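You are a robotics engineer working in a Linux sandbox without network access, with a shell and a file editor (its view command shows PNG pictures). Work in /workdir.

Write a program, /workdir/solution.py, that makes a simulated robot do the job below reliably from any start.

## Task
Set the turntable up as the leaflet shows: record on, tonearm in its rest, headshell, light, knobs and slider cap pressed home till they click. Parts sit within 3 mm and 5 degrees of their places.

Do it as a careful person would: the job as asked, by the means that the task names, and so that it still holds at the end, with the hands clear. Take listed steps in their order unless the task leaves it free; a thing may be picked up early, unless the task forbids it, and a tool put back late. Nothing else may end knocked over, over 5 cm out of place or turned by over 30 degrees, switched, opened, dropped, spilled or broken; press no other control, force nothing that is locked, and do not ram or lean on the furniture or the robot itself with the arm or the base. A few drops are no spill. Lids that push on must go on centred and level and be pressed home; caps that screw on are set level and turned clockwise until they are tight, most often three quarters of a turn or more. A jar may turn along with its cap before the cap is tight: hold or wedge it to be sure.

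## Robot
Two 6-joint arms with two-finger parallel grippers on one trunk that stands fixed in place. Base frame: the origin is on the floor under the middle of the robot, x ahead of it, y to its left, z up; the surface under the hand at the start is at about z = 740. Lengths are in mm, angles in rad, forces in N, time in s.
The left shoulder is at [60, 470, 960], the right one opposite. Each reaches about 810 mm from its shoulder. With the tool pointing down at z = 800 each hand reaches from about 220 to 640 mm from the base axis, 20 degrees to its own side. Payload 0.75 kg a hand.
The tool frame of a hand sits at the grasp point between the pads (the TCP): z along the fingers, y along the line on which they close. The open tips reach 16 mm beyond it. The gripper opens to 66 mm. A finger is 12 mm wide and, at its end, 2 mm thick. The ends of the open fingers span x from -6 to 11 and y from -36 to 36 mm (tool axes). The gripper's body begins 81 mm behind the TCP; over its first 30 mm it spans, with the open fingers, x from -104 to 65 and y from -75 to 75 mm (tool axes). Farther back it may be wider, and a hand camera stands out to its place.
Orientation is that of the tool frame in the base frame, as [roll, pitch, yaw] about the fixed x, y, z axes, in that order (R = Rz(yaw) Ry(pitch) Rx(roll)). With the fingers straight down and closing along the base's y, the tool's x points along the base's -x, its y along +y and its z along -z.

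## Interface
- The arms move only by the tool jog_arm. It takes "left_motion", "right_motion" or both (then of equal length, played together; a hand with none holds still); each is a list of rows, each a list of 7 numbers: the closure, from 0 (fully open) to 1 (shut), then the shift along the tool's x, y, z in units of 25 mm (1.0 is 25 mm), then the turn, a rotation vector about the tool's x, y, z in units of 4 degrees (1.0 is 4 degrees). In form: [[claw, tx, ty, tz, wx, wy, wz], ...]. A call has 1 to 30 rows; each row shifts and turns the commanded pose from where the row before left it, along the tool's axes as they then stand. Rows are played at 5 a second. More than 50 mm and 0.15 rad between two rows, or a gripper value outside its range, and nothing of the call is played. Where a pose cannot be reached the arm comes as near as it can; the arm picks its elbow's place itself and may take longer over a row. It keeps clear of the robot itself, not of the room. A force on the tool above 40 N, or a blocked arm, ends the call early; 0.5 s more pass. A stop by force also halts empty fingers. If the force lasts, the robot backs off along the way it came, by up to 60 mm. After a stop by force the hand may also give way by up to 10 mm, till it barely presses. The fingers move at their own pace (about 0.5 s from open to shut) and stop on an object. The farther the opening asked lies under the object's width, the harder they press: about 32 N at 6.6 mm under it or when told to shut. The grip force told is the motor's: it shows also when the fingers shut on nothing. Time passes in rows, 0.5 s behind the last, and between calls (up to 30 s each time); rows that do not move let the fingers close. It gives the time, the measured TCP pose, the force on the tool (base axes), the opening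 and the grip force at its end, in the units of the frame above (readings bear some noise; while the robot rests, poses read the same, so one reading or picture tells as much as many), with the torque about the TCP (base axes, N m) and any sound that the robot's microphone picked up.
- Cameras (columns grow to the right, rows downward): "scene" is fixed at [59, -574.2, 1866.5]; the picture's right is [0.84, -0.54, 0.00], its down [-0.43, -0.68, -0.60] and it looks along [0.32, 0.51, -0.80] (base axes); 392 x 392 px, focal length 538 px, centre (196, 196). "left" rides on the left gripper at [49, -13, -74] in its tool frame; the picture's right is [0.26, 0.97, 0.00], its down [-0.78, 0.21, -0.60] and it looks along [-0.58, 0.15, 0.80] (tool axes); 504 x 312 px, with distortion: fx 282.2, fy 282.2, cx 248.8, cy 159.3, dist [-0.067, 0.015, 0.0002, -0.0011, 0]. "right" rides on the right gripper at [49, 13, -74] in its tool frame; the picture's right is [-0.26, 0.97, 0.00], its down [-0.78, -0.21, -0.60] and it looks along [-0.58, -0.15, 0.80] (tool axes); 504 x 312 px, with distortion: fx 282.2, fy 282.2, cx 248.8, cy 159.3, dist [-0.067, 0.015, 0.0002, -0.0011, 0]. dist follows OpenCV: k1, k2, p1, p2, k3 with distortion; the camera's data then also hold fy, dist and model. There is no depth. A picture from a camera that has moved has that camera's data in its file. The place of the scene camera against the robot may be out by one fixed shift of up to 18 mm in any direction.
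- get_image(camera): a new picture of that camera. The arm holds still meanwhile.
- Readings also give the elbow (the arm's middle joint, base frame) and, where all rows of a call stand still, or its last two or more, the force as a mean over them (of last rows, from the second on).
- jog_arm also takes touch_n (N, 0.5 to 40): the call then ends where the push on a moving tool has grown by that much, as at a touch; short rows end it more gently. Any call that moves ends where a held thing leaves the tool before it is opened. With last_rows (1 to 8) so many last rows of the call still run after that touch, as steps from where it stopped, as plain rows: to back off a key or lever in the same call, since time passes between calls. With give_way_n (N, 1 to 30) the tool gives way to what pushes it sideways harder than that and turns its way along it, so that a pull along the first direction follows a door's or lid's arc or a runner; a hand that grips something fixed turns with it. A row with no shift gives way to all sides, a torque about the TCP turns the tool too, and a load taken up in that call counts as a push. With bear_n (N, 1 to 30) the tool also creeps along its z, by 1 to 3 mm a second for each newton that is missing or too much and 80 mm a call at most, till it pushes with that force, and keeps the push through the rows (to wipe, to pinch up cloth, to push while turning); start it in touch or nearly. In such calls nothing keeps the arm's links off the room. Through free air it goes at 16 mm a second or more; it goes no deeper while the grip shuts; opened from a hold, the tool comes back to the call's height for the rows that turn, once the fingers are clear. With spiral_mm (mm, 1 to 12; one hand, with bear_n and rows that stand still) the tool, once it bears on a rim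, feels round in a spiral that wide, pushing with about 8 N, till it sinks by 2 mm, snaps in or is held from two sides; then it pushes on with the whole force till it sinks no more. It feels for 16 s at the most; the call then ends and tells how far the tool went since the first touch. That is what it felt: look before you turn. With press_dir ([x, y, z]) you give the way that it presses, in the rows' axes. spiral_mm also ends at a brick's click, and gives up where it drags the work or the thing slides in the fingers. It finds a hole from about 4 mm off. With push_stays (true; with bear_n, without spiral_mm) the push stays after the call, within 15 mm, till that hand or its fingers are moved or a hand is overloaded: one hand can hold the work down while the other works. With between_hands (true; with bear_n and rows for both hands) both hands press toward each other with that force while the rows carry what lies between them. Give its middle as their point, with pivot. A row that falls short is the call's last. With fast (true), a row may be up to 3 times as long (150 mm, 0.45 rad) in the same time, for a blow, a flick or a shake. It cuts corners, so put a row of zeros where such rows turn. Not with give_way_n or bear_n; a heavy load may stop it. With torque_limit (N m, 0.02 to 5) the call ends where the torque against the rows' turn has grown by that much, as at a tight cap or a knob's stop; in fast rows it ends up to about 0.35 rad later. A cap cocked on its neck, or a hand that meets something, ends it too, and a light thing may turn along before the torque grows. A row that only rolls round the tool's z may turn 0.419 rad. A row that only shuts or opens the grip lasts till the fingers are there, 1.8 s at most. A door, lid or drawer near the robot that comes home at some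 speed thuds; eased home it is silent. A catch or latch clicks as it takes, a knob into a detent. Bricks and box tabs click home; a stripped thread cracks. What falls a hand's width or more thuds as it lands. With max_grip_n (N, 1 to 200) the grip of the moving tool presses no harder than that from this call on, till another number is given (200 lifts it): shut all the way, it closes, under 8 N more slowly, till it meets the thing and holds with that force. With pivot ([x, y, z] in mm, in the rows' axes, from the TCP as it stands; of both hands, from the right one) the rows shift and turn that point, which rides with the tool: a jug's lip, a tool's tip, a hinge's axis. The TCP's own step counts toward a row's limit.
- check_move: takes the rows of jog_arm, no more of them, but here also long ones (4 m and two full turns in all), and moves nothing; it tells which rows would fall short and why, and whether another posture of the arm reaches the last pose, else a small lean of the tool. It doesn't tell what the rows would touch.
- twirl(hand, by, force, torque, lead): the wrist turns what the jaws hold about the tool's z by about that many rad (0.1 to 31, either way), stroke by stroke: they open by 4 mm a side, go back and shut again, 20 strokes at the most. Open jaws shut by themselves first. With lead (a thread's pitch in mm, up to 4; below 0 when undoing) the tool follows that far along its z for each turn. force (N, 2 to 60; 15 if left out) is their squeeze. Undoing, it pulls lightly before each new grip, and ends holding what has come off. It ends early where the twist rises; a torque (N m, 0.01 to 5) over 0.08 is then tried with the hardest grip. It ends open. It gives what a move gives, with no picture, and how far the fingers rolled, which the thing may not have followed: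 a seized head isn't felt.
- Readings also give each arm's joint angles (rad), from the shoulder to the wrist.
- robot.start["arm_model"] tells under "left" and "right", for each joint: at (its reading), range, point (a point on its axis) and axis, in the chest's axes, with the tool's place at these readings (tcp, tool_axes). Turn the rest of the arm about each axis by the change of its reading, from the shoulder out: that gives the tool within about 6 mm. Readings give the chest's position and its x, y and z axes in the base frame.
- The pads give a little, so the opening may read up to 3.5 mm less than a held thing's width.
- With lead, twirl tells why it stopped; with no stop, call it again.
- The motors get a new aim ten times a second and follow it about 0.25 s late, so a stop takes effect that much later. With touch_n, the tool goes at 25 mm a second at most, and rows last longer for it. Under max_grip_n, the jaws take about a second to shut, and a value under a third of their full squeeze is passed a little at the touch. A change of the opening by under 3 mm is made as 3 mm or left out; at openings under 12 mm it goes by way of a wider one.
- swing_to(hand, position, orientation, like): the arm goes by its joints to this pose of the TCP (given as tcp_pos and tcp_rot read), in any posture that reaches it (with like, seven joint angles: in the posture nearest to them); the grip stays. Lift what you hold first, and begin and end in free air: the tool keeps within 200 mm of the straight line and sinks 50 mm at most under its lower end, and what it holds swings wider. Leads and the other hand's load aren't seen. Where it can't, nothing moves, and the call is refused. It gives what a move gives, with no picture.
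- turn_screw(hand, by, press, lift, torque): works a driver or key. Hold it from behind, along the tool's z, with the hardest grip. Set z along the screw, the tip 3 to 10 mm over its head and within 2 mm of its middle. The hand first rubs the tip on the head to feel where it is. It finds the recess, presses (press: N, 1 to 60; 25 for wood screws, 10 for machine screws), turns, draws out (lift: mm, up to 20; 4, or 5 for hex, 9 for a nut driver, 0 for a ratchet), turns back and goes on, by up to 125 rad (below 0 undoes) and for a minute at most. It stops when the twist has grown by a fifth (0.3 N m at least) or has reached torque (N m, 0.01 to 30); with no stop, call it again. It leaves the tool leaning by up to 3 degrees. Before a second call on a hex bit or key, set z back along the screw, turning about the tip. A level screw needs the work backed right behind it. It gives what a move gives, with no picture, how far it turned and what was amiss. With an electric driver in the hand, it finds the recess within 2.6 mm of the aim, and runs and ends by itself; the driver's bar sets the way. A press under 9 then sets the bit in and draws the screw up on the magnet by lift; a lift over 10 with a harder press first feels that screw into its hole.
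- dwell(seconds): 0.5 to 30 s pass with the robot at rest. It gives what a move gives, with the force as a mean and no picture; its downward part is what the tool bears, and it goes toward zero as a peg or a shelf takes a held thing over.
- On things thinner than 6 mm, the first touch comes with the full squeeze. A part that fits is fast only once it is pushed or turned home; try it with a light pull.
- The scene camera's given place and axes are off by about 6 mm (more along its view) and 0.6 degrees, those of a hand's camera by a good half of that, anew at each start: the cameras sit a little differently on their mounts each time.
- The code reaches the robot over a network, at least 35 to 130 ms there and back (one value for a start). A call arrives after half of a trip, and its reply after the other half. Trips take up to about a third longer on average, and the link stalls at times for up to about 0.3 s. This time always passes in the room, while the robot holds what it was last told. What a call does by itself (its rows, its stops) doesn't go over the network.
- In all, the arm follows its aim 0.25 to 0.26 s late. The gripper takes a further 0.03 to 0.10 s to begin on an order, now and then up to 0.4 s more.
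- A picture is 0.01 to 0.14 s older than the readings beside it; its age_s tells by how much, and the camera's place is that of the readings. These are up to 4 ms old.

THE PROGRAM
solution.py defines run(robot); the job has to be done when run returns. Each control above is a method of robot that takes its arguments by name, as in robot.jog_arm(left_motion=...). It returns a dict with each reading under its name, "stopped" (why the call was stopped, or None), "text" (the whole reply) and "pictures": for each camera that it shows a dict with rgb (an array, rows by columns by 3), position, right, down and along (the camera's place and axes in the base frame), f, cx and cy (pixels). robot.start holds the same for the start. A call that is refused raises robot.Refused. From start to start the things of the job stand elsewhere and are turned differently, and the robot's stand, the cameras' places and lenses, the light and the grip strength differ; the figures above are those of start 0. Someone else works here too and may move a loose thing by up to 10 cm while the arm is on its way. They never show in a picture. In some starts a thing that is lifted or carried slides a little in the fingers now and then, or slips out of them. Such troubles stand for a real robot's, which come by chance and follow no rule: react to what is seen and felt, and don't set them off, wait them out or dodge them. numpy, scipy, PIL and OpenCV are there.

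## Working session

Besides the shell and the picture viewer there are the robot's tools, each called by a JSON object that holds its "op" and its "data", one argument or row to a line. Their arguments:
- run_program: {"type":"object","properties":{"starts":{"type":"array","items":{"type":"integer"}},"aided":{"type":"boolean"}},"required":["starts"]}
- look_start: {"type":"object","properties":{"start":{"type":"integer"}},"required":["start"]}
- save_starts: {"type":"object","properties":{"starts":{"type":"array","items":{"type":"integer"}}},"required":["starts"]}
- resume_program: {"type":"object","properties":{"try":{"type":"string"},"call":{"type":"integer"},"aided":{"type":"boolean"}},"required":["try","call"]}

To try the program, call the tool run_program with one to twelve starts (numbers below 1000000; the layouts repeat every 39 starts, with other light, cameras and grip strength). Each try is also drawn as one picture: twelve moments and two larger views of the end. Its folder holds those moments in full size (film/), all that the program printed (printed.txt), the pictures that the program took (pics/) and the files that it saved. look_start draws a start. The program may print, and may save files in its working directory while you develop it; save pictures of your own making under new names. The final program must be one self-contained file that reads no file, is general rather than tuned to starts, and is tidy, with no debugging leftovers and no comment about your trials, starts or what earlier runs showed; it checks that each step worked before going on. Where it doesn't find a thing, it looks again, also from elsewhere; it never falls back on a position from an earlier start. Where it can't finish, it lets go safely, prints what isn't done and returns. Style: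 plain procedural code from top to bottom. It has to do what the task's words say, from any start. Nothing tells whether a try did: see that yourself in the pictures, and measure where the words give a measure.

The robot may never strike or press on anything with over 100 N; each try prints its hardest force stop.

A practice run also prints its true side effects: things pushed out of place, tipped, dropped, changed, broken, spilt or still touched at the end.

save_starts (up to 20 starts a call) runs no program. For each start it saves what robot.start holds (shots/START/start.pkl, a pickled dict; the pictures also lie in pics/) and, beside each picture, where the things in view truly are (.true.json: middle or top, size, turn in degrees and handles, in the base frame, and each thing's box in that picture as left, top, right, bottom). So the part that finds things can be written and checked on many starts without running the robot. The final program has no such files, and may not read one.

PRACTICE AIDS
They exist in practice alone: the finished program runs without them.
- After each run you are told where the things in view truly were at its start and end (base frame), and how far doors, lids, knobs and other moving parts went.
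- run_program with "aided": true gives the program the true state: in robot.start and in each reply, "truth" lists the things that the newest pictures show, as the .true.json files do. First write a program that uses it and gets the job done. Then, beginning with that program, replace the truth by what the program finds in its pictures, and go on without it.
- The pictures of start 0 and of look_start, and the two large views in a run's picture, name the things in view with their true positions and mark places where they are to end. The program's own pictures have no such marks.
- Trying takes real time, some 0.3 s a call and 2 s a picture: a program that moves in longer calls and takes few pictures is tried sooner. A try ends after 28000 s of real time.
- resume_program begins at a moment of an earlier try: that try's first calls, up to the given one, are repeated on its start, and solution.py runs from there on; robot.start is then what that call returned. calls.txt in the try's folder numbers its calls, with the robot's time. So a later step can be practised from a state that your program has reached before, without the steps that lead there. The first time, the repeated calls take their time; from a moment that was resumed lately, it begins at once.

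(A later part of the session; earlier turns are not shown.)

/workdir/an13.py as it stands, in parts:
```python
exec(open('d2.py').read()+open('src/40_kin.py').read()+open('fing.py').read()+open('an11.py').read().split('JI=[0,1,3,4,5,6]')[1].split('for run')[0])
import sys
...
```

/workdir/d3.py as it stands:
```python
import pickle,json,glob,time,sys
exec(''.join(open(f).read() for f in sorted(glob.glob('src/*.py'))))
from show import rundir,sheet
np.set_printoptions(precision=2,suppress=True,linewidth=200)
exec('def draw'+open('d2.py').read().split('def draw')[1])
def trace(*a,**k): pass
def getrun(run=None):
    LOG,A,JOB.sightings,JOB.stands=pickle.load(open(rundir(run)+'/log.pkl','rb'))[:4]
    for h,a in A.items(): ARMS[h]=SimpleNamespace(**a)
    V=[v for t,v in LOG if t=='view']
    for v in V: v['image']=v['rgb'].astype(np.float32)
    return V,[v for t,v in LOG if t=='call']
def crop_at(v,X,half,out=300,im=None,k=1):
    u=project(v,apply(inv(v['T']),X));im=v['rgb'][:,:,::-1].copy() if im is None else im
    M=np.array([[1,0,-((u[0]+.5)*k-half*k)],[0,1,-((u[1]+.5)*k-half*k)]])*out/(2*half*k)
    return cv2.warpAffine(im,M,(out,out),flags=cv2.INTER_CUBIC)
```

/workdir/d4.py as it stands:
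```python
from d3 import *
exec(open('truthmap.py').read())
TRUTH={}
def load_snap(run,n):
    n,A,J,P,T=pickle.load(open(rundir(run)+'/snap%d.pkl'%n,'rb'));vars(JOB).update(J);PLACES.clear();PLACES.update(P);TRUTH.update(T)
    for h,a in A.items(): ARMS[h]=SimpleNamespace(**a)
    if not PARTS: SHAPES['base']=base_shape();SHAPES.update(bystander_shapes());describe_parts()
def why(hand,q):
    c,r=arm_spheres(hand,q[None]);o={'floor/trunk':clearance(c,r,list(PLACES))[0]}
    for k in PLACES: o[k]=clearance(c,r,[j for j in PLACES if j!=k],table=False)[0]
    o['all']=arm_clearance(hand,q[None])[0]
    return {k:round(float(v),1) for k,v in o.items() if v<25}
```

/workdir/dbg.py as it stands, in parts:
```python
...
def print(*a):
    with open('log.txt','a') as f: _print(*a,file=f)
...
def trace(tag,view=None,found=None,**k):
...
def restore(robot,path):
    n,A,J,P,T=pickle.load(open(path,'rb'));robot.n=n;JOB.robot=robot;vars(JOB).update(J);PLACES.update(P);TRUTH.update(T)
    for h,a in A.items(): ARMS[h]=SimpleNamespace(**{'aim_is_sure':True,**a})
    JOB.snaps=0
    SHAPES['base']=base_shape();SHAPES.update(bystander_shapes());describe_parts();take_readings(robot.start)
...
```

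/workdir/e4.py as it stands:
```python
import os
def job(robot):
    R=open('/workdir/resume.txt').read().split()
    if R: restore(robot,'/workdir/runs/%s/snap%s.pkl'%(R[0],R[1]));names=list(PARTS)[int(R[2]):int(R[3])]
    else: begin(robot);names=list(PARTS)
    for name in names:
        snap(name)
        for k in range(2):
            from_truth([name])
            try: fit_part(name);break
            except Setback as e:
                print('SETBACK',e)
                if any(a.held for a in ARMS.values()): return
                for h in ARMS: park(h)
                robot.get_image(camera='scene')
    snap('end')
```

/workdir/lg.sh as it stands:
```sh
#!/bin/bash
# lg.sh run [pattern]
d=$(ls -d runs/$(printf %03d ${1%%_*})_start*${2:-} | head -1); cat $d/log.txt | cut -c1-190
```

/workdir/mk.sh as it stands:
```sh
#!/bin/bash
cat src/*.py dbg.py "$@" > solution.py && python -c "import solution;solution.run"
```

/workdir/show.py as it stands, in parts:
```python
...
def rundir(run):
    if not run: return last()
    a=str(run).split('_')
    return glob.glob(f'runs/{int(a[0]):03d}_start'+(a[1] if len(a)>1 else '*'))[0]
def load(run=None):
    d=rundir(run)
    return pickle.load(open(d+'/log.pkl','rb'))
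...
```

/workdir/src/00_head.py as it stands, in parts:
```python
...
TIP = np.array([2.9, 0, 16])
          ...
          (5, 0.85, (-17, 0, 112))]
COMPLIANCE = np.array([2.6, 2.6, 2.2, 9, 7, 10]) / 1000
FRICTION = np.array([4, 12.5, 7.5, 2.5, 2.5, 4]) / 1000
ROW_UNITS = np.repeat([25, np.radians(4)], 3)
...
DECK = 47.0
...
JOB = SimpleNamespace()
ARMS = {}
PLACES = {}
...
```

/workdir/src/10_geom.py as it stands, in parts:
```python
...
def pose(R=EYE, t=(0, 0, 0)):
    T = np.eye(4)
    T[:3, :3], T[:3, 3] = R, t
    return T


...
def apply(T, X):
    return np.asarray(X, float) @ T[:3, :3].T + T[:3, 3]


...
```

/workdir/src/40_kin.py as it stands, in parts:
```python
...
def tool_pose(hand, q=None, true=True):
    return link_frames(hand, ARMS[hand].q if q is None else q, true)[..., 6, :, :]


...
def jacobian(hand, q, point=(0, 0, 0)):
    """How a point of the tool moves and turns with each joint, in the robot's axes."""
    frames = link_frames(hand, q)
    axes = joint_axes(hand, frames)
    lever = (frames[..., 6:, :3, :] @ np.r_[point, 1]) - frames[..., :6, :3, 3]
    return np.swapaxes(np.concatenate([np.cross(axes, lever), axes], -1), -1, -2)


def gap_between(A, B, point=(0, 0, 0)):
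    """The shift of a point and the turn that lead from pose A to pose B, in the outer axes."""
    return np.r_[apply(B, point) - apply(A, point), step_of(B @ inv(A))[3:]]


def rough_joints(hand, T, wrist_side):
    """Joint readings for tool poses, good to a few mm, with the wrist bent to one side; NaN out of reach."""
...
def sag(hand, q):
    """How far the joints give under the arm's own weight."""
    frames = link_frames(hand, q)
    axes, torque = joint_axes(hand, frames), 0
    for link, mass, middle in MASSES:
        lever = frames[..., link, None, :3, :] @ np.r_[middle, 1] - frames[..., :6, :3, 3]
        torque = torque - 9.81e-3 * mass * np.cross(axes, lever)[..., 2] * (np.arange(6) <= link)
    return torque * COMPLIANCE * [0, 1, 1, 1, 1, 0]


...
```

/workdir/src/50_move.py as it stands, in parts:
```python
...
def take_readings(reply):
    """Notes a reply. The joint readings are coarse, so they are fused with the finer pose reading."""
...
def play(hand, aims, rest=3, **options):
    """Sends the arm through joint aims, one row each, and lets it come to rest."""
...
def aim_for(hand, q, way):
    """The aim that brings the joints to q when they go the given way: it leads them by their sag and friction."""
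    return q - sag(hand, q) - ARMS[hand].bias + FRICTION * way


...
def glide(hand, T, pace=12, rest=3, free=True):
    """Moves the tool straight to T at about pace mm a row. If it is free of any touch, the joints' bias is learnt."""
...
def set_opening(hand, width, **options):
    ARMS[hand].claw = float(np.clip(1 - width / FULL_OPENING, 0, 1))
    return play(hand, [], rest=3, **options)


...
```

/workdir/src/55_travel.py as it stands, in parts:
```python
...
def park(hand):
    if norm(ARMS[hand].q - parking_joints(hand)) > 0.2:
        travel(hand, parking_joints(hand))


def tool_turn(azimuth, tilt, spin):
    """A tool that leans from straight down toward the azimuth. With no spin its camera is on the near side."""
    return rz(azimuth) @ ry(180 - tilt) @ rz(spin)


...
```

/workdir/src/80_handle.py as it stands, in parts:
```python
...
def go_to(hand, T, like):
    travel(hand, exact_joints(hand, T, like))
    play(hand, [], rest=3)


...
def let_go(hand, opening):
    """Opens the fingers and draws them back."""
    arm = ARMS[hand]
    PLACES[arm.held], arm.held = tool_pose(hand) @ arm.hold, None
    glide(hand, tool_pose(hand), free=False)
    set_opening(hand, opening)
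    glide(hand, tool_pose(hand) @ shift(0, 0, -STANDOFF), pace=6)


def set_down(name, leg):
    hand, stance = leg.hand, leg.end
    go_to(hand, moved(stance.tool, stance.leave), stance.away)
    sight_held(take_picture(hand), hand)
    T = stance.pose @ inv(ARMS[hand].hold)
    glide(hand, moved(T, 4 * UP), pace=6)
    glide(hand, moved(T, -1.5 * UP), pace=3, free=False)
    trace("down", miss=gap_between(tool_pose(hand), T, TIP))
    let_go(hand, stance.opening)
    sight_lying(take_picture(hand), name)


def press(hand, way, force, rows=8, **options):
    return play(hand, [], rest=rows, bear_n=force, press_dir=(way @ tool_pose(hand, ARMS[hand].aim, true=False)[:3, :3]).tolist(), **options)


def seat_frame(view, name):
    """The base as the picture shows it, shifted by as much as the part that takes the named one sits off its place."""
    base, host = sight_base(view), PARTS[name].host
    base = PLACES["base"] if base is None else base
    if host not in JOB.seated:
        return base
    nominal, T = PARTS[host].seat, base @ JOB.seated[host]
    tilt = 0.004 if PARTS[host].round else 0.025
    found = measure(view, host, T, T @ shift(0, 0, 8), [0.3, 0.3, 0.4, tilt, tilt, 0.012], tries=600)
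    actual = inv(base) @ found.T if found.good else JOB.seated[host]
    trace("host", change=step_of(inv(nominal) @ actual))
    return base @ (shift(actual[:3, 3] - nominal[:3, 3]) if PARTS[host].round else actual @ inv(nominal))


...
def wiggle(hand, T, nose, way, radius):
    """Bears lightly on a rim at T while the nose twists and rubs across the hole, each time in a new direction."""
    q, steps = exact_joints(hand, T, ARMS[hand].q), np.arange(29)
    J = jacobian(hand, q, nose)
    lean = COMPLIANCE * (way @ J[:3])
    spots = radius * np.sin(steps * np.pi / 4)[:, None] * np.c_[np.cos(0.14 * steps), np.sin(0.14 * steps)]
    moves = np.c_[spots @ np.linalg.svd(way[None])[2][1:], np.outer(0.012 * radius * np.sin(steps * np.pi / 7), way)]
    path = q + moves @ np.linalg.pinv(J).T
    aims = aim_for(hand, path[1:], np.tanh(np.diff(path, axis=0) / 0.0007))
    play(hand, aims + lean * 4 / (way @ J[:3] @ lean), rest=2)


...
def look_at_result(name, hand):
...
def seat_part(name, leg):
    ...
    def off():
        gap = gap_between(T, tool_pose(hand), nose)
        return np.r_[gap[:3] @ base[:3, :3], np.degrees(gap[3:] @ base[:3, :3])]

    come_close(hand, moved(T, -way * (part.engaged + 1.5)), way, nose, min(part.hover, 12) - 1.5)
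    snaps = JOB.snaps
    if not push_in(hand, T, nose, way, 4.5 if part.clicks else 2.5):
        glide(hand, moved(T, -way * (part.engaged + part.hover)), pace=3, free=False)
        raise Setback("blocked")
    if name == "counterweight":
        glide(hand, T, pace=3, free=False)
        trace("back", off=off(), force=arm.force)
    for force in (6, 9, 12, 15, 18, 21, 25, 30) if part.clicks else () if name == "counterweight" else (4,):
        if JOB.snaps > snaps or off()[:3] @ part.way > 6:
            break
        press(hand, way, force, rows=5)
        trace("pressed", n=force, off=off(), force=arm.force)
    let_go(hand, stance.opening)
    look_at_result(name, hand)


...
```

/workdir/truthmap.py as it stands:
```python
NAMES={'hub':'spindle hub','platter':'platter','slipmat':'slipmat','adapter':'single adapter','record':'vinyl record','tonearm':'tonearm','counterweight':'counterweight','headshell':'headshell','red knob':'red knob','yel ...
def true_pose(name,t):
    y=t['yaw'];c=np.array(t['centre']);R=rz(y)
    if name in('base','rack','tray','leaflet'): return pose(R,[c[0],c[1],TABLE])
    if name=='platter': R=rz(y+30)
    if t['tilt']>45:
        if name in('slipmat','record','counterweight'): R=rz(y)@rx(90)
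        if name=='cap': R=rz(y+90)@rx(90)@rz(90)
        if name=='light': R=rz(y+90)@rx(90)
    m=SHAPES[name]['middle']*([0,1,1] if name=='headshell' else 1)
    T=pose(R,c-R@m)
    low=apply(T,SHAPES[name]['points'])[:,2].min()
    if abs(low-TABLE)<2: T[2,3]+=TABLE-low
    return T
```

```bash
cd /workdir && cat runs/031_start34/log.txt | cut -c1-170 && cat > an14.py <<'EOF'
from d4 import *
LOG,A,S,St=pickle.load(open(rundir('031')+'/log.pkl','rb'))[:4]
for h,a in A.items(): ARMS[h]=SimpleNamespace(**a)
calls={v['n']:v for t,v in LOG if t=='call'}
P=[v for t,v in LOG if t=='play']
hand='right'
for p in P:
    r=calls[p['n']]['r'];q=p['q1'];J=jacobian(hand,q)
    w=np.r_[r['right_ft_force'],1000*np.array(r['right_torque'])]
    tau=w@J/1000
    lag=(q-p['a1']-sag(hand,q))*1000
    print(p['n'],p['rows'],'tau',tau,'lag',lag.round(1))
EOF
python an14.py
```

```text
(0, 0, -5) [ 1.44  3.64 11.66] [-0.25  0.19 -0.08] [-0.02  0.11  0.02  0.05  0.05  0.17]
(0, 0, -10) [-0.26  0.87 15.35] [-0.24  0.2   0.01] [-0.19  0.11 -0.    0.18 -0.05  0.21]
(0, 0, -15) [ 0.68  2.09 21.18] [-0.25  0.36  0.04] [-0.13  0.25 -0.15  0.23 -0.07  0.21]
(0, 0, -20) [ 2.44  5.81 26.58] [-0.33  0.41 -0.11] [-0.1   0.27 -0.12  0.29 -0.1   0.2 ]
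(3, 0, -20) [-10.49  -4.59  25.74] [-0.07  0.49 -0.19] [-0.21 -0.1  -0.3  -0.52 -1.12  1.  ]
(6, 0, -20) [-19.54  -7.62  27.25] [-0.08  0.64 -0.38] [-0.13 -0.53 -0.5  -1.42 -2.18  2.07]
(0, 0, -20) [-0.99 -0.95 27.45] [-0.25  0.29 -0.01] [-0.05  0.29 -0.19 -0.14 -0.15  0.29]
(-3, 0, -20) [ 7.23  1.49 26.61] [-0.3   0.14  0.13] [-0.17  0.86 -0.2   0.51  0.89 -0.64]
(-6, 0, -20) [ 9.24 -5.57 23.71] [ 0.08 -0.24  0.05] [-2.07  1.94  0.33  1.47  2.73 -2.05]
(0, 0, -20) [ 0.09  2.49 27.49] [-0.26  0.47 -0.18] [-2.1   0.76 -0.16  0.04  0.17  0.07]
(0, 3, -20) [ -4.18 -12.37  27.45] [-0.21  0.14  0.02] [-2.    1.11 -0.07  0.27  0.48 -0.2 ]
(0, 6, -20) [  0.44 -11.62  29.94] [-0.7   0.3   0.09] [-1.83  1.68  0.09  0.81  1.22 -0.92]
(0, 0, -20) [ 0.23  3.43 26.55] [-0.27  0.46 -0.3 ] [-1.97  1.05 -0.06  0.25  0.35 -0.24]
(0, -3, -20) [ 0.74 11.51 25.48] [-0.16  0.51 -0.26] [-2.26  0.79 -0.11 -0.25 -0.44  0.48]
(0, -6, -20) [-5.3   8.72 22.54] [ 0.19  0.44 -0.23] [-2.6   0.5  -0.32 -1.06 -1.25  1.39]
(0, 0, -20) [-4.49 -5.68 24.  ] [-0.01  0.11  0.01] [-2.4   0.99 -0.23 -0.41 -0.09  0.58]
(0, 0, -10) [ 0.33  3.21 16.45] [-0.19  0.18  0.  ] [-2.18  0.98 -0.32 -0.48 -0.09  0.52]
(0, 0, 0) [-0.32  1.01  8.52] [-0.18  0.14  0.01] [-2.09  0.89 -0.22 -0.39 -0.13  0.5 ]
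(0, 0, -5) [-1.37 -5.71 13.47] [-0.01 -0.08 -0.07] [ 0.19  0.34 -0.13  1.02  1.21 -1.28]
(0, 0, -10) [ 1.8  -1.53 18.17] [ 0.03 -0.17  0.03] [ 0.18  0.41 -0.27  1.93  2.29 -2.21]
(0, 0, -15) [ 4.36 -0.47 22.14] [ 0.28 -0.18  0.01] [-0.12  0.36 -0.38  3.37  3.88 -3.54]
(0, 0, -20) [ 7.9   7.12 28.37] [ 0.11 -0.17 -0.08] [ 0.08  0.44 -0.72  4.6   5.38 -4.71]
(3, 0, -20) [ 1.22  4.12 26.23] [ 0.25  0.09 -0.21] [ 0.01 -0.03 -0.83  4.3   5.04 -4.43]
(6, 0, -20) [-5.83  0.01 25.23] [0.39 0.19 0.03] [-0.13 -0.33 -0.78  3.21  3.79 -3.27]
(0, 0, -20) [ 5.67 -0.5  28.63] [ 0.32 -0.27  0.2 ] [-0.13  0.41 -0.8   4.24  4.96 -4.37]
(-3, 0, -20) [14.98  8.39 26.18] [ 0.39 -0.38  0.02] [-0.46  0.51 -0.79  5.34  6.32 -5.49]
(-6, 0, -20) [16.3   1.73 29.31] [ 0.16 -0.31 -0.09] [-3.8   0.91 -0.64  6.13  7.92 -6.49]
(0, 0, -20) [ 4.36  1.43 28.04] [ 0.14  0.1  -0.17] [-3.96  0.3  -0.96  4.72  6.35 -4.94]
(0, 3, -20) [ 5.13 -2.43 30.86] [ 0.07  0.03 -0.13] [-3.75  0.59 -0.95  4.74  6.01 -4.91]
(0, 6, -20) [ 3.08 -9.93 32.71] [-0.11  0.06 -0.14] [-3.46  0.98 -0.93  4.81  5.92 -4.77]
(0, 0, -20) [ 3.48 -2.02 29.32] [0.38 0.06 0.03] [-3.87  0.36 -1.01  4.72  5.91 -4.77]
(0, -3, -20) [ 3.87  2.93 27.23] [ 0.41  0.07 -0.02] [-4.2   0.09 -0.84  4.67  5.93 -4.92]
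(0, -6, -20) [ 2.15  5.05 26.27] [ 0.66 -0.09  0.16] [-4.45 -0.28 -0.86  4.49  5.92 -4.86]
(0, 0, -20) [ 3.64 -0.67 29.64] [ 0.34  0.1  -0.08] [-4.22 -0.13 -0.74  4.47  5.9  -4.93]
(0, 0, -10) [-0.76 -3.19 18.55] [ 0.21  0.06 -0.1 ] [-3.91 -0.01 -0.61  2.39  3.11 -2.49]
(0, 0, 0) [ -5.02 -10.83   8.2 ] [ 0.11  0.08 -0.03] [-1.88  2.72  0.03  0.53  0.27  0.18]
48 0 tau [ 0.2   0.26 -0.28  0.18 -0.4   0.07] lag [ 4.1  4.4 -0.7 -1.1 -1.1  0.1]
51 0 tau [ 0.4   1.38  3.03  0.11  2.05 -0.08] lag [  0.1 -16.7  10.    2.6  -1.5  -2.7]
52 10 tau [-0.19 -3.68 -1.86 -0.04  0.15  0.05] lag [  4.9 -18.6  -2.9   2.1  -0.4   1.2]
53 4 tau [ 0.5  -6.37 -4.07  0.27 -0.52  0.08] lag [  4.4 -29.4  -9.1   3.8  -0.2  -2.6]
54 4 tau [ 0.34 -7.94 -4.08  0.17  0.16 -0.01] lag [  4.7 -42.8  -9.9   3.9  -5.4  -2.9]
55 4 tau [  0.11 -11.46  -6.2    0.19  -0.07  -0.04] lag [  4.6 -53.6 -15.4   4.3  -6.5  -2.8]
56 4 tau [  0.45 -14.92  -8.92   0.43  -0.83   0.11] lag [  4.4 -65.3 -19.9   4.7  -8.1  -2.8]
57 4 tau [  3.55 -12.21  -3.81   1.64   2.27   0.19] lag [ 42.4 -62.9 -19.4  29.7   4.4   1.8]
58 4 tau [  6.28 -11.68  -2.05   2.78   3.59   0.36] lag [ 80.7 -59.5 -20.6  53.2  18.8   2.7]
59 4 tau [  0.05 -13.83  -6.69   0.13   0.54   0.01] lag [  6.2 -60.  -29.9  -0.4   2.7  -0.8]
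60 4 tau [ -3.04 -15.14  -8.92  -1.04  -0.83  -0.12] lag [-30.8 -59.7 -34.6 -26.6  -5.5  -1.6]
61 4 tau [ -5.63 -13.3   -7.02  -1.85  -0.33  -0.06] lag [-70.5 -60.1 -38.9 -36.8 -10.5  -2.4]
62 4 tau [  0.59 -14.12  -7.4    0.61   0.13   0.18] lag [  7.3 -62.4 -25.4   6.7   0.7   1.5]
63 4 tau [ -1.04 -12.61  -3.43  -0.32   2.76  -0.02] lag [-12.7 -59.9 -23.2 -16.   16.    0.6]
64 4 tau [ -3.09 -15.16  -6.07  -1.08   1.88  -0.07] lag [-36.3 -57.4 -21.2 -28.6  30.5  -0. ]
65 4 tau [  0.63 -14.41  -7.8    0.73  -0.1    0.31] lag [  5.5 -62.7 -25.1  11.7  -0.8   3.3]
66 4 tau [  3.09 -14.77  -9.94   1.54  -1.83   0.26] lag [ 29.8 -65.4 -27.   23.9 -16.2   4.7]
67 4 tau [  4.3  -13.31  -7.76   1.96  -0.8    0.23] lag [ 55.3 -64.4 -35.2  32.9 -24.5   5.1]
68 4 tau [  0.8  -11.59  -4.08   0.34   1.65  -0.01] lag [ 11.2 -58.4 -33.   -1.9   8.8  -0.3]
69 4 tau [ 1.51 -9.08 -5.07  0.56 -0.21 -0.  ] lag [ 11.4 -35.4 -23.3  -3.4  10.2   1.1]
70 4 tau [ 0.24 -3.71 -1.59  0.1   0.4  -0.01] lag [ 11.3 -15.5  -8.1  -3.9   6.5   1. ]
71 5 tau [-0.1   1.87  0.91 -0.08 -0.15 -0.04] lag [ 5.  13.   9.7 -4.  -2.9 -5. ]
73 0 tau [ 0.22 -1.77 -1.52 -0.32 -0.49 -0.06] lag [ -5.5 -17.   -8.    3.1   1.4  -7.6]
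74 11 tau [-1.02 -2.47  0.31 -0.23  1.4  -0.03] lag [ -2.5 -22.7  -3.4  -3.4   9.5  -5.9]
75 4 tau [-0.78 -7.72 -3.27 -1.07  0.58  0.04] lag [ -8.6 -34.  -20.2 -18.2   8.5  -2.3]
76 4 tau [ -1.38 -11.41  -6.39  -1.96  -0.48  -0.03] lag [-14.4 -47.9 -30.3 -37.2   2.4  -0.1]
77 4 tau [ -2.52 -13.36  -7.68  -2.25  -0.81   0.12] lag [-23.1 -65.  -36.7 -45.1  -8.7   4.5]
78 4 tau [ -1.18 -19.62 -13.25  -2.96  -2.98   0.1 ] lag [-32.  -79.4 -46.7 -54.  -17.3   4.7]
79 4 tau [  1.04 -17.17 -10.43  -1.66  -1.93   0.32] lag [  2.6 -79.2 -41.7 -23.3 -17.8   5. ]
80 4 tau [  2.91 -16.1   -8.52  -1.03  -1.14   0.2 ] lag [ 42.4 -77.4 -35.4 -13.4 -16.3   2.3]
81 4 tau [ -3.36 -18.1  -10.69  -3.16  -1.45  -0.04] lag [-29.3 -78.7 -45.6 -64.1 -16.1   5. ]
82 4 tau [ -5.18 -18.2  -12.48  -3.63  -2.7    0.13] lag [-69.3 -82.1 -49.  -71.8 -18.8   6.5]
83 4 tau [ -7.79 -20.33 -14.57  -4.46  -3.28   0.11] lag [-105.2  -87.   -51.9  -74.3  -14.8    3.6]
84 4 tau [ -1.84 -18.01 -10.95  -2.37  -1.72   0.23] lag [-30.7 -84.3 -42.1 -32.7 -14.2  -1.8]
85 4 tau [ -3.46 -18.79 -10.59  -2.83  -0.92   0.15] lag [-50.  -81.9 -37.  -44.4   1.2   4.4]
86 4 tau [ -5.68 -18.66  -8.62  -3.07   0.91   0.07] lag [-71.1 -79.9 -32.9 -49.   15.6   3.4]
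87 4 tau [ -2.77 -17.74  -9.85  -2.45  -1.01   0.17] lag [-28.6 -85.4 -36.6 -44.6 -19.3   6.1]
88 4 tau [ -1.11 -18.37 -11.09  -2.25  -1.93   0.23] lag [ -7.  -87.7 -40.6 -41.5 -33.7   8.8]
89 4 tau [  0.28 -17.59 -11.15  -2.04  -2.6    0.18] lag [ 14.5 -89.7 -44.3 -38.9 -48.6   7.6]
90 4 tau [ -1.97 -18.66 -10.58  -2.36  -1.26   0.25] lag [-27.5 -84.7 -39.7 -44.6 -11.6   6.2]
91 4 tau [ -1.64 -10.46  -4.61  -1.29   0.52   0.2 ] lag [-12.8 -56.8 -16.2 -22.   -3.8   3.8]
92 4 tau [-0.98 -3.09  0.6  -0.07  1.77  0.1 ] lag [ -0.3 -22.4  -5.4   3.7   2.9  -6.3]
93 5 tau [0.74 2.44 1.44 0.51 0.05 0.  ] lag [ 5.5  6.9 23.7 -4.1 -8.6  9.5]
```

```bash
cd /workdir && cat > an14.py <<'EOF'
from d4 import *
import collections
D=collections.defaultdict(list)
for run in ('031','030','029','028','027'):
    try: LOG,A,S,St=pickle.load(open(rundir(run)+'/log.pkl','rb'))[:4]
    except Exception as e: print(run,e);continue
    for h,a in A.items(): ARMS[h]=SimpleNamespace(**a)
    calls={v['n']:v for t,v in LOG if t=='call'}
    P=[v for t,v in LOG if t=='play']
    for p in P:
        hand=p['hand']
        if p['o'] or p['n'] not in calls: continue
        r=calls[p['n']]['r'];q=p['q1'];J=jacobian(hand,q)
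        w=np.r_[r.get(hand+'_mean force',r[hand+'_ft_force']),1000*np.array(r[hand+'_torque'])]
        tau=w@J/1000
        lag=(q-p['a1']-sag(hand,q))*1000
        D[run].append(np.r_[tau,lag])
    X=np.array(D[run])
    if len(X)<5: continue
    print(run,len(X))
    for j in range(6):
        k=np.polyfit(X[:,6+j],X[:,j],1);res=X[:,j]-np.polyval(k,X[:,6+j])
        print('  joint',j,'C %.1f'%(1/k[0]),'offset %.2f'%k[1],'res %.2f'%res.std(),'lag sd %.1f'%X[:,6+j].std())
print(list(r.keys()))
EOF
python an14.py
```

```text
031 43
  joint 0 C 12.9 offset -0.12 res 0.37 lag sd 33.8
  joint 1 C 4.4 offset 0.59 res 1.33 lag sd 27.5
  joint 2 C 4.5 offset -0.68 res 1.70 lag sd 17.2
  joint 3 C 18.1 offset 0.07 res 0.26 lag sd 28.1
  joint 4 C 11.4 offset 0.21 res 0.86 lag sd 14.1
  joint 5 C 61.9 offset 0.07 res 0.10 lag sd 4.1
030 15
  joint 0 C 30.2 offset 0.02 res 0.15 lag sd 5.0
  joint 1 C -1106.8 offset 0.38 res 0.71 lag sd 12.1
  joint 2 C 5.3 offset -0.38 res 1.07 lag sd 9.2
  joint 3 C -283.8 offset -0.01 res 0.10 lag sd 3.6
  joint 4 C -7.2 offset -0.12 res 1.20 lag sd 4.3
  joint 5 C 310.3 offset 0.01 res 0.05 lag sd 4.2
029 71
  joint 0 C 27.0 offset -0.01 res 0.23 lag sd 5.5
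  joint 1 C 99.7 offset 0.20 res 0.98 lag sd 13.5
  joint 2 C 4.7 offset -0.12 res 1.42 lag sd 7.6
  joint 3 C 597.9 offset 0.01 res 0.10 lag sd 3.8
  joint 4 C 20.0 offset -0.02 res 1.45 lag sd 6.8
  joint 5 C 338.2 offset -0.00 res 0.04 lag sd 5.0
028 18
  joint 0 C 24.0 offset 0.02 res 0.14 lag sd 4.9
  joint 1 C 31.3 offset 0.52 res 0.67 lag sd 10.2
  joint 2 C 5.7 offset 0.64 res 0.76 lag sd 7.9
  joint 3 C 1002.3 offset 0.00 res 0.10 lag sd 2.5
  joint 4 C -14.4 offset 0.72 res 0.90 lag sd 5.5
  joint 5 C 239.8 offset 0.02 res 0.04 lag sd 3.9
027 32
  joint 0 C 21.0 offset 0.08 res 0.15 lag sd 7.2
  joint 1 C 61.8 offset 0.32 res 0.84 lag sd 12.0
  joint 2 C 4.2 offset 0.37 res 1.02 lag sd 7.8
  joint 3 C -125.9 offset 0.06 res 0.15 lag sd 3.1
  joint 4 C -63.5 offset 0.22 res 1.40 lag sd 3.5
  joint 5 C 286.5 offset 0.01 res 0.05 lag sd 5.0
['stopped', 'clock', 'left_tcp_pos', 'left_tcp_rot', 'left_ft_force', 'left_mean force', 'left_torque', 'left_gripper_width', 'left_grasp_force', 'left_joint angles', 'left_elbow', 'right_tcp_pos', 'right_tcp_rot', 'right_ft_force', 'right_mean force', 'right_torque', 'right_gripper_width', 'right_grasp_force', 'right_joint angles', 'right_elbow', "right joints allow a turn about the tool's z of", 'chest position', 'chest axes', 'truth']
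```

```bash
cd /workdir && python - <<'EOF'
import re
p='src/00_head.py';s=open(p).read()
s=s.replace("COMPLIANCE = np.array([2.6, 2.6, 2.2, 9, 7, 10]) / 1000\n","COMPLIANCE = np.array([12.5, 4.4, 4.3, 18, 14, 18]) / 1e6\nSAG = np.array([0, 2.6, 2.2, 9, 7, 0]) / 1000\n")
open(p,'w').write(s)
p='src/40_kin.py';s=open(p).read()
s=s.replace("return torque * COMPLIANCE * [0, 1, 1, 1, 1, 0]","return torque * SAG")
open(p,'w').write(s)
p='src/80_handle.py';s=open(p).read()
s=s.replace('''    lean = COMPLIANCE * (way @ J[:3])
''','')
s=s.replace("play(hand, aims + lean * 4 / (way @ J[:3] @ lean), rest=2)","play(hand, aims + COMPLIANCE * (4 * way @ J[:3]), rest=2)")
a=s.index("def press(");b=s.index("def seat_frame")
s=s[:a]+'''def press(hand, T, point, way, most):
    """Pushes harder step by step, keeping the point in line with T, till something clicks or gives way."""
    arm, snaps = ARMS[hand], JOB.snaps
    for force in np.arange(2.5, most + 1, 2.5):
        J, gap = jacobian(hand, arm.q, point), gap_between(tool_pose(hand), T, point)
        left = gap[:3] @ way
        trace("press", n=force - 2.5, left=left, miss=gap, force=arm.force)
        if JOB.snaps > snaps or left < -6:
            break
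        gap[:3] -= left * way
        step = COMPLIANCE * (2.5 * way @ J[:3]) + 0.6 * np.linalg.pinv(J) @ gap
        if play(hand, arm.aim + np.outer([0.5, 1], step), rest=3)["stopped"]:
            break
    return JOB.snaps > snaps


'''+s[b:]
a=s.index("    for force in (6, 9, 12");b=s.index("    let_go(hand, stance.opening)\n    look_at_result(name, hand)")
s=s[:a]+'''    elif JOB.snaps == snaps:
        press(hand, T, nose, way, 30 if part.clicks else 5)
        trace("pressed", off=off(), force=arm.force)
'''+s[b:]
s=s.replace('''    glide(hand, tool_pose(hand), free=False)
    set_opening(hand, opening)''','''    play(hand, np.linspace(arm.aim, aim_for(hand, arm.q, 0), 5)[1:])
    set_opening(hand, opening)''')
open(p,'w').write(s)
EOF
grep -n "SNAP" runs/029_start34/log.txt; echo "029_start34 109 7 8" > resume.txt; ./mk.sh aided.py e4.py
```

```text
1:SNAP 46 tonearm
24:SNAP 74 counterweight
52:SNAP 109 headshell
```

{"op": "resume_program", "data": {
  "try": "029_start34",
  "call": 109,
  "aided": true
}}

```text
start 34: the program ran to its end; ended at 227 s after 48 calls; force stops 0; side effects: none; picture: runs/032_start34/film.png
truly, at the start (base frame, mm): turntable base middle [409.0, 17.0, 780.0], turned -96.0 degrees; spindle hub middle [217.0, 132.0, 761.0], turned -94.0 degrees; platter middle [287.0, 290.0, 747.0], turned -83.0 degrees; slipmat middle [503.0, 296.0, 832.0], turned -94.0 degrees; single adapter middle [203.0, -48.0, 748.0], turned -88.0 degrees; vinyl record middle [561.0, 292.0, 835.0], turned -94.0 degrees; tonearm middle [429.0, -189.0, 753.0], turned -94.0 degrees; counterweight middle [371.0, -258.0, 770.0], turned -91.0 degrees; headshell middle [271.0, -198.0, 749.0], turned -97.0 degrees; target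 light middle [378.0, -329.0, 747.0], turned 121.0 degrees; yellow knob middle [252.0, -258.0, 749.0], turned 51.0 degrees; blue knob middle [238.0, 51.0, 749.0], turned 85.0 degrees; slider cap middle [565.0, -265.0, 747.0], turned -84.0 degrees; record rack middle [533.0, 294.0, 760.0], turned -94.0 degrees; parts block middle [396.0, -257.0, 750.0], turned -91.0 degrees; leaflet middle [712.0, -54.0, 873.0], turned -97.0 degrees
truly, at the end (base frame, mm): turntable base middle [411.0, 16.0, 780.0], turned -95.0 degrees; spindle hub middle [217.0, 132.0, 761.0], turned -94.0 degrees; platter middle [287.0, 290.0, 747.0], turned -83.0 degrees; slipmat middle [503.0, 296.0, 832.0], turned -94.0 degrees; vinyl record middle [561.0, 292.0, 835.0], turned -94.0 degrees; tonearm middle [430.0, -44.0, 810.0], turned -95.0 degrees; counterweight middle [482.0, -49.0, 816.0], turned 85.0 degrees; headshell middle [338.0, -35.0, 812.0], turned -96.0 degrees; target light middle [378.0, -329.0, 747.0], turned 121.0 degrees; yellow knob middle [252.0, -258.0, 749.0], turned 51.0 degrees; blue knob middle [238.0, 51.0, 749.0], turned 85.0 degrees; slider cap middle [565.0, -265.0, 747.0], turned -84.0 degrees; parts block middle [396.0, -257.0, 750.0], turned -91.0 degrees; leaflet middle [712.0, -54.0, 873.0], turned -97.0 degrees; record rack middle [533.0, 294.0, 760.0], turned -94.0 degrees
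```

```bash
cd /workdir && ./lg.sh 32
```

```text
SNAP 109 headshell
 109  146 PLAN headshell 0.5 R0/0(cam above)
 114  153 headshell v0 support 0.94 count 132 surprise 1.4
 115  155 glide miss [1.0 0.8 1.7 0.1 0.1 0.2]
 117  158 glide miss [3.2 1.3 1.1 0.4 -0.8 -0.3]
 123  165 settled miss [-0.2 0.9 0.8 -0.1 -0.0 -0.1]
 124  167 shut width 15.6 wanted 18 miss [-0.5 -0.3 -0.2 -0.2 -0.1 -0.1]
 125  169 lifted width 15.6 miss [-2.6 -1.7 -1.8 -0.3 0.2 -0.2]
 126  169 headshell v1 support 0.96 count 116 surprise 1.4
 126  169 hold change [-0.3 0.5 -1.9 1.2 0.1 -0.2]
 126  169 PLAN headshell 0.2 R1/1(cam above)
 130  173 base v2 support 0.95 count 223 surprise 0.5
 132  175 base v3 support 0.89 count 249 surprise 1.1
 132  175 tonearm v3 support 0.92 count 187 surprise 1.6
 132  175 host change [-0.1 0.1 -0.6 -0.7 1.0 -0.5]
 132  175 headshell v3 support 0.97 count 116 surprise 0.3
 132  175 hold change [0.1 0.1 -0.2 0.4 0.4 0.1]
 144  191 close miss [0.9 2.4 2.2 0.6 -0.1 -0.1]
 145  193 in goal 6.1 left 9.3 miss [3.2 -0.4 1.2 -0.1 -0.4 -0.0] force [-6.1 -8.7 1.4]
 146  199 wiggle left 5.2 miss [-0.8 0.9 1.0 -0.1 0.2 0.2] force [1.5 9.8 -1.8]
 147  201 in goal 0 left 5.3 miss [5.3 -0.4 1.3 0.0 -0.3 -0.3] force [-7.7 -9.2 1.7]
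 148  207 wiggle left 4.6 miss [4.6 -0.1 1.1 0.2 -0.2 -0.2] force [0.1 9.1 -1.9]
 149  209 in goal 0 left 4.5 miss [4.5 -0.3 1.1 0.1 -0.4 -0.2] force [-7.6 -8.8 0.9]
 150  216 wiggle left 4.2 miss [4.2 -0.2 0.9 0.2 0.1 -0.1] force [0.4 8.8 -1.8]
 150  216 press n 0.0 left 4.2 miss [4.2 -0.2 0.9 0.2 0.1 -0.1] force [0.4 8.8 -1.8]
 151  217 press n 2.5 left 4.0 miss [4.1 0.3 0.8 -0.1 -0.3 -0.2] force [-4.5 4.5 -2.6]
 152  219 press n 5.0 left 2.8 miss [2.9 0.6 0.2 -0.0 -0.1 0.1] force [-8.5 2.2 -3.0]
     call 153 jog_arm heard: snap snap
 153  220 press n 7.5 left -2.6 miss [-2.3 3.4 -1.0 0.1 0.4 0.2] force [-10.7 -0.5 -3.0]
 153  220 pressed off [3.1 2.6 1.1 0.4 -0.1 -0.2] force [-10.7 -0.5 -3.0]
 157  226 base v4 support 0.96 count 270 surprise 5.3
 157  226 headshell v4 support 0.83 count 99 surprise 1.5
 157  226 result off [-0.1 0.1 -1.0] tilt 0.8
SNAP 157 end
```

```bash
cd /workdir && cat > an15.py <<'EOF'
from d4 import *
run,a,b=sys.argv[1],int(sys.argv[2]),int(sys.argv[3])
LOG,A,S,St=pickle.load(open(rundir(run)+'/log.pkl','rb'))[:4]
for h,x in A.items(): ARMS[h]=SimpleNamespace(**x)
np.set_printoptions(formatter={'float':lambda v:'%6.1f'%v})
for t,p in LOG:
    if t=='play' and a<=p['n']<=b:
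        h=p['hand']
        print(p['n'],'%2d'%p['rows'],'daim',1e3*(p['a1']-p['a0']),'dq',1e3*(p['q1']-p['q0']),'lag',1e3*(p['q1']-p['a1']-sag(h,p['q1'])-0*p['bias']),'dx',gap_between(tool_pose(h,p['q0']),tool_pose(h,p['q1']),TIP)[:3])
EOF
python an15.py 032 114 153
```

```text
115  4 daim [   1.9   90.8    5.4   10.5  -73.0    5.0] dq [   5.1   73.2   11.2    2.2  -79.7   14.0] lag [  -1.4   -8.3   -1.9   -8.3   -4.2    4.3] dx [  -2.5   -0.1  -27.2]
116  1 daim [  -6.9    0.0  -13.7    0.0    0.0    0.0] dq [  -1.0    2.7   -7.0    1.1    4.8    0.4] lag [   4.5   -5.7    4.8   -7.2    0.6    4.7] dx [   1.1    1.2    0.3]
117  3 daim [  -0.3   44.2   16.4    2.3  -44.0  -12.9] dq [   0.2   44.4    3.4   14.2  -34.5  -22.2] lag [   5.0   -5.6   -7.8    4.9   10.1   -4.6] dx [  -3.5   -1.7  -15.8]
118  1 daim [  -4.1  -22.1  -18.4    0.0    0.0    0.0] dq [  -4.9   -4.9   -9.0   -3.4   -0.8    3.1] lag [   4.2   11.4    1.5    1.4    9.2   -1.5] dx [   4.9    3.1    3.1]
119  1 daim [   7.6   23.5   14.4    0.0    0.0    0.0] dq [   0.6    1.3    6.7    3.3  -11.9   -3.2] lag [  -2.8  -10.7   -6.2    4.7   -2.7   -4.7] dx [  -1.0   -0.3   -1.6]
120  1 daim [   0.0    0.0    3.9    0.0    0.0    0.0] dq [  -0.0    3.1    3.3   -0.3    1.9   -0.1] lag [  -2.8   -7.6   -6.8    4.4   -0.7   -4.8] dx [  -1.5   -2.1   -1.6]
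121  1 daim [   0.0  -22.4  -13.8    0.0    0.0    0.0] dq [   0.0   -8.9   -0.2   -6.8   -2.0    5.1] lag [  -2.8    5.9    6.7   -2.4   -2.8    0.3] dx [   2.1    1.5    3.1]
122  1 daim [   1.3   23.5   13.6    0.0    0.0    0.0] dq [  -0.4    6.7    4.7    3.8    0.4   -4.0] lag [  -4.4  -10.9   -2.1    1.4   -2.4   -3.7] dx [  -2.5   -2.8   -3.0]
123  1 daim [   0.0  -22.2  -14.9    0.0    0.0    0.0] dq [   0.2   -0.7   -0.9   -4.9   -5.2    4.1] lag [  -4.2   10.6   11.9   -3.5   -7.6    0.4] dx [   1.4    1.0    0.4]
124  0 daim [   0.0    0.0    0.0    0.0    0.0    0.0] dq [   0.4   -0.2   -5.5    3.1    6.8   -2.1] lag [  -3.8   10.3    6.3   -0.4   -0.8   -1.8] dx [   0.3    1.2    1.0]
125  4 daim [  -4.7  -64.0   -7.6   -4.8   64.7    4.5] dq [  -0.6  -64.5   -7.7   -5.6   66.4    3.9] lag [   0.3   10.0    5.7   -1.3    0.9   -2.4] dx [   2.0    1.4   23.5]
129  0 daim [   0.0    0.0    0.0    0.0    0.0    0.0] dq [   0.1    0.4   -1.5    0.0    0.4    0.0] lag [  -6.0  -15.8   11.0   -0.3   -3.3   -6.9] dx [   0.1    0.3    0.2]
131  4 daim [   0.6   38.6   34.7    1.1  -63.4   -1.2] dq [   2.4   40.3   17.7   -0.1  -59.7    7.1] lag [  -4.2  -14.4   -5.7   -1.4    0.3    1.5] dx [  -0.4    1.5  -25.1]
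133  1 daim [ -18.9  -30.9    7.9   20.1  -20.2  -22.3] dq [  -8.4   -1.0    3.4   20.8  -17.9  -19.6] lag [   6.3   15.5  -10.2   -0.5    2.6    4.2] dx [   1.8    2.3   -0.2]
134  2 daim [  -7.0   13.2  -20.8   -5.9    8.8   -4.9] dq [  -5.2   -0.6  -11.7   -6.3   10.5   -4.9] lag [   8.2    1.6   -1.2   -1.0    4.3    4.1] dx [   4.3   -0.3    3.4]
135  1 daim [  -1.1   16.0   12.8    0.0    0.0    0.0] dq [  -2.3    6.6    2.2    0.9   -3.4   -3.5] lag [   7.0   -7.8  -11.8   -0.0    1.0    0.6] dx [   0.3   -1.4   -3.9]
136  1 daim [   0.0  -24.0    1.9    0.0    0.0    0.0] dq [  -0.3   -0.5    5.2   -1.7   -3.6    0.2] lag [   6.6   15.7   -8.4   -1.8   -2.7    0.8] dx [  -0.1   -1.1   -1.2]
137  1 daim [   0.0   -4.4    0.0    0.0    0.0    7.9] dq [  -0.4   -4.9    1.9    0.3   -1.0    0.1] lag [   6.2   15.3   -6.6   -1.4   -3.7   -7.1] dx [   0.3    0.2    2.0]
138  1 daim [   0.0   -0.6  -11.7    0.0    0.0    0.0] dq [  -0.2   -2.2    0.5   -0.2    1.5    0.7] lag [   6.0   13.7    5.7   -1.7   -2.2   -6.4] dx [   0.0   -0.2    1.0]
139  1 daim [   6.9   24.2   -2.7    0.0    0.0    0.0] dq [  -0.2    0.4   -9.3    1.7    6.4    3.6] lag [  -1.1  -10.1   -0.9   -0.0    4.2   -2.7] dx [   0.7    1.7    2.4]
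140  1 daim [   0.0    3.4   11.8    0.0    0.0    0.0] dq [   0.1    0.5    0.4   -0.1    0.2    0.1] lag [  -1.0  -13.0  -12.3   -0.1    4.4   -2.7] dx [  -0.2   -0.2   -0.4]
141  1 daim [   0.0    3.0    0.0    0.0    0.0    0.0] dq [   0.2    0.4    5.7    0.2   -1.6    0.1] lag [  -0.8  -15.5   -6.6    0.1    2.9   -2.6] dx [  -1.0   -1.4   -1.8]
142  1 daim [   0.5    1.7   -9.8    0.0    0.0    0.0] dq [  -0.4    4.2   -2.5    0.1    5.5   -0.0] lag [  -1.7  -13.0    0.7    0.2    8.4   -2.6] dx [  -0.3   -0.9   -1.5]
143  1 daim [   1.1    0.0   -3.6    0.0    0.0    0.0] dq [   0.0    0.6   -0.2   -0.2  -12.3   -0.0] lag [  -2.8  -12.5    4.1    0.0   -3.9   -2.6] dx [   1.4    2.2   -0.2]
144  1 daim [   0.0  -27.0   19.1    0.0    0.0    0.0] dq [   1.0   -3.1    8.0   -0.4    5.1    0.4] lag [  -1.8   11.6   -7.1   -0.4    1.3   -2.3] dx [  -2.2   -2.7   -0.7]
145  3 daim [ -18.8   29.8  -30.0    7.3    2.8  -17.2] dq [  -6.8    4.2  -11.5   11.0   -0.0  -10.8] lag [  10.2  -14.2   11.3    3.3   -1.5    4.1] dx [   3.0    2.3    1.2]
146 28 daim [ -16.5  -30.4   20.9  -12.0  -13.8    5.8] dq [  -4.2   -0.3    0.9  -10.2   -6.4    3.8] lag [  22.5   15.9   -8.7    5.0    5.9    2.1] dx [   4.1   -1.2   -0.1]
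147  2 daim [   5.7   38.8  -36.7   12.2   21.5  -16.6] dq [  -2.1    5.9  -10.6    7.3   11.8  -13.4] lag [  14.7  -17.1   17.4    0.1   -3.7    5.3] dx [  -0.1    0.4   -0.1]
148 28 daim [ -13.4  -33.4   26.5  -12.0  -16.7    9.4] dq [  -0.6    1.6   -3.6   -2.6    3.8    1.4] lag [  27.5   17.8  -12.6    9.5   16.8   -2.7] dx [   0.8   -0.3    0.1]
149  2 daim [  13.4   32.9  -26.5    7.8   15.9   -9.0] dq [  -1.8    0.3   -1.1    5.4    1.1   -4.0] lag [  12.2  -14.7   12.8    7.0    2.0    2.3] dx [   0.0    0.2    0.2]
150 28 daim [ -14.8  -31.8   24.4   -7.8  -14.9    7.6] dq [   3.4   -1.5    3.0  -10.7   -4.9   10.8] lag [  30.4   15.5   -8.6    4.1   12.0    5.5] dx [   0.4   -0.0   -0.1]
151  2 daim [ -15.3   -1.8   -1.4   -5.1   -3.3   -0.9] dq [  -4.6   -1.5    2.0   10.8   -0.3  -10.9] lag [  41.0   15.9   -5.2   20.0   15.0   -4.6] dx [   0.1   -0.5    0.3]
152  2 daim [ -12.7   -0.7   -3.0  -11.5   -3.0    5.4] dq [  -0.2   -0.5   -1.0   -5.2   -0.3    7.3] lag [  53.5   16.1   -3.3   26.3   17.7   -2.7] dx [   1.2   -0.2    0.5]
153  2 daim [ -13.8    0.6   -4.1   -8.4   -2.0   -0.2] dq [  -8.4   -1.5   -0.9   -8.8    0.5   -3.1] lag [  58.9   14.0   -0.1   25.8   20.1   -5.7] dx [   5.3   -2.8    1.0]
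```

```bash
cd /workdir && cat > e6.py <<'EOF'
def job(robot):
    restore(robot,'/workdir/runs/016_start34/snap46.pkl')
    park('left');hand='right';arm=ARMS[hand]
    T=pose(tool_turn(50,0,0),apply(PLACES['base'],(30,-60,DECK+60)));go_to(hand,T,rough_joints(hand,T,1))
    np.set_printoptions(formatter={'float':lambda v:'%6.1f'%v})
    def call(tag,rows,**o):
        q=arm.q;take_readings(robot.jog_arm(right_motion=[[0.0]+list(r) for r in rows],**o))
        print(tag,'dq',1e3*(arm.q-q),'dx',gap_between(tool_pose(hand,q),tool_pose(hand),TIP)[:3],'t %.1f'%JOB.reply['clock'])
    Z=[0]*6
    for k in range(4): call('zero',[Z]*3)
    for k in range(8): call('tiny',[[1e-4,0,0,0,0,0]]+[Z]*2)
    for k in range(8): call('0.1 ',[[0.004*(-1)**k,0,0,0,0,0]]+[Z]*2)
    for k in range(8): call('0.5 ',[[0.02*(-1)**k,0,0,0,0,0]]+[Z]*2)
    for k in range(8): call('2.0 ',[[0.08*(-1)**k,0,0,0,0,0]]+[Z]*2)
    for k in range(8): call('back',[[0.2,0,0,0,0,0],[-0.2,0,0,0,0,0]]+[Z]*2)
    for k in range(12): call('slow',[[0.005,0,0,0,0,0]]*4+[Z]*2)
EOF
./mk.sh aided.py e6.py
```

```text
(no output)
```

{"op": "resume_program", "data": {
  "try": "016_start34",
  "call": 46
}}

```text
start 34: the program ran to its end; ended at 136 s after 60 calls; force stops 0; side effects: none; picture: runs/033_start34/film.png
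truly, at the start (base frame, mm): turntable base middle [409.0, 17.0, 780.0], turned -96.0 degrees; spindle hub middle [217.0, 132.0, 761.0], turned -94.0 degrees; platter middle [287.0, 290.0, 747.0], turned -83.0 degrees; slipmat middle [503.0, 296.0, 832.0], turned -94.0 degrees; single adapter middle [203.0, -48.0, 748.0], turned -88.0 degrees; vinyl record middle [561.0, 292.0, 835.0], turned -94.0 degrees; tonearm middle [429.0, -189.0, 753.0], turned -94.0 degrees; counterweight middle [371.0, -258.0, 770.0], turned -91.0 degrees; headshell middle [271.0, -198.0, 749.0], turned -97.0 degrees; target light middle [378.0, -329.0, 747.0], turned 121.0 degrees; yellow knob middle [252.0, -258.0, 749.0], turned 51.0 degrees; blue knob middle [238.0, 51.0, 749.0], turned 85.0 degrees; slider cap middle [565.0, -265.0, 747.0], turned -84.0 degrees; record rack middle [533.0, 294.0, 760.0], turned -94.0 degrees; parts block middle [396.0, -257.0, 750.0], turned -91.0 degrees; leaflet middle [712.0, -54.0, 873.0], turned -97.0 degrees
truly, at the end (base frame, mm): turntable base middle [409.0, 17.0, 780.0], turned -96.0 degrees; spindle hub middle [217.0, 132.0, 761.0], turned -94.0 degrees; platter middle [287.0, 290.0, 747.0], turned -83.0 degrees; slipmat middle [503.0, 296.0, 832.0], turned -94.0 degrees; vinyl record middle [561.0, 292.0, 835.0], turned -94.0 degrees; tonearm middle [429.0, -189.0, 753.0], turned -94.0 degrees; counterweight middle [371.0, -258.0, 770.0], turned -91.0 degrees; headshell middle [271.0, -198.0, 749.0], turned -97.0 degrees; target light middle [378.0, -329.0, 747.0], turned 121.0 degrees; yellow knob middle [252.0, -258.0, 749.0], turned 51.0 degrees; blue knob middle [238.0, 51.0, 749.0], turned 85.0 degrees; slider cap middle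 [565.0, -265.0, 747.0], turned -84.0 degrees; parts block middle [396.0, -257.0, 750.0], turned -91.0 degrees; leaflet middle [712.0, -54.0, 873.0], turned -97.0 degrees; record rack middle [533.0, 294.0, 760.0], turned -94.0 degrees
```

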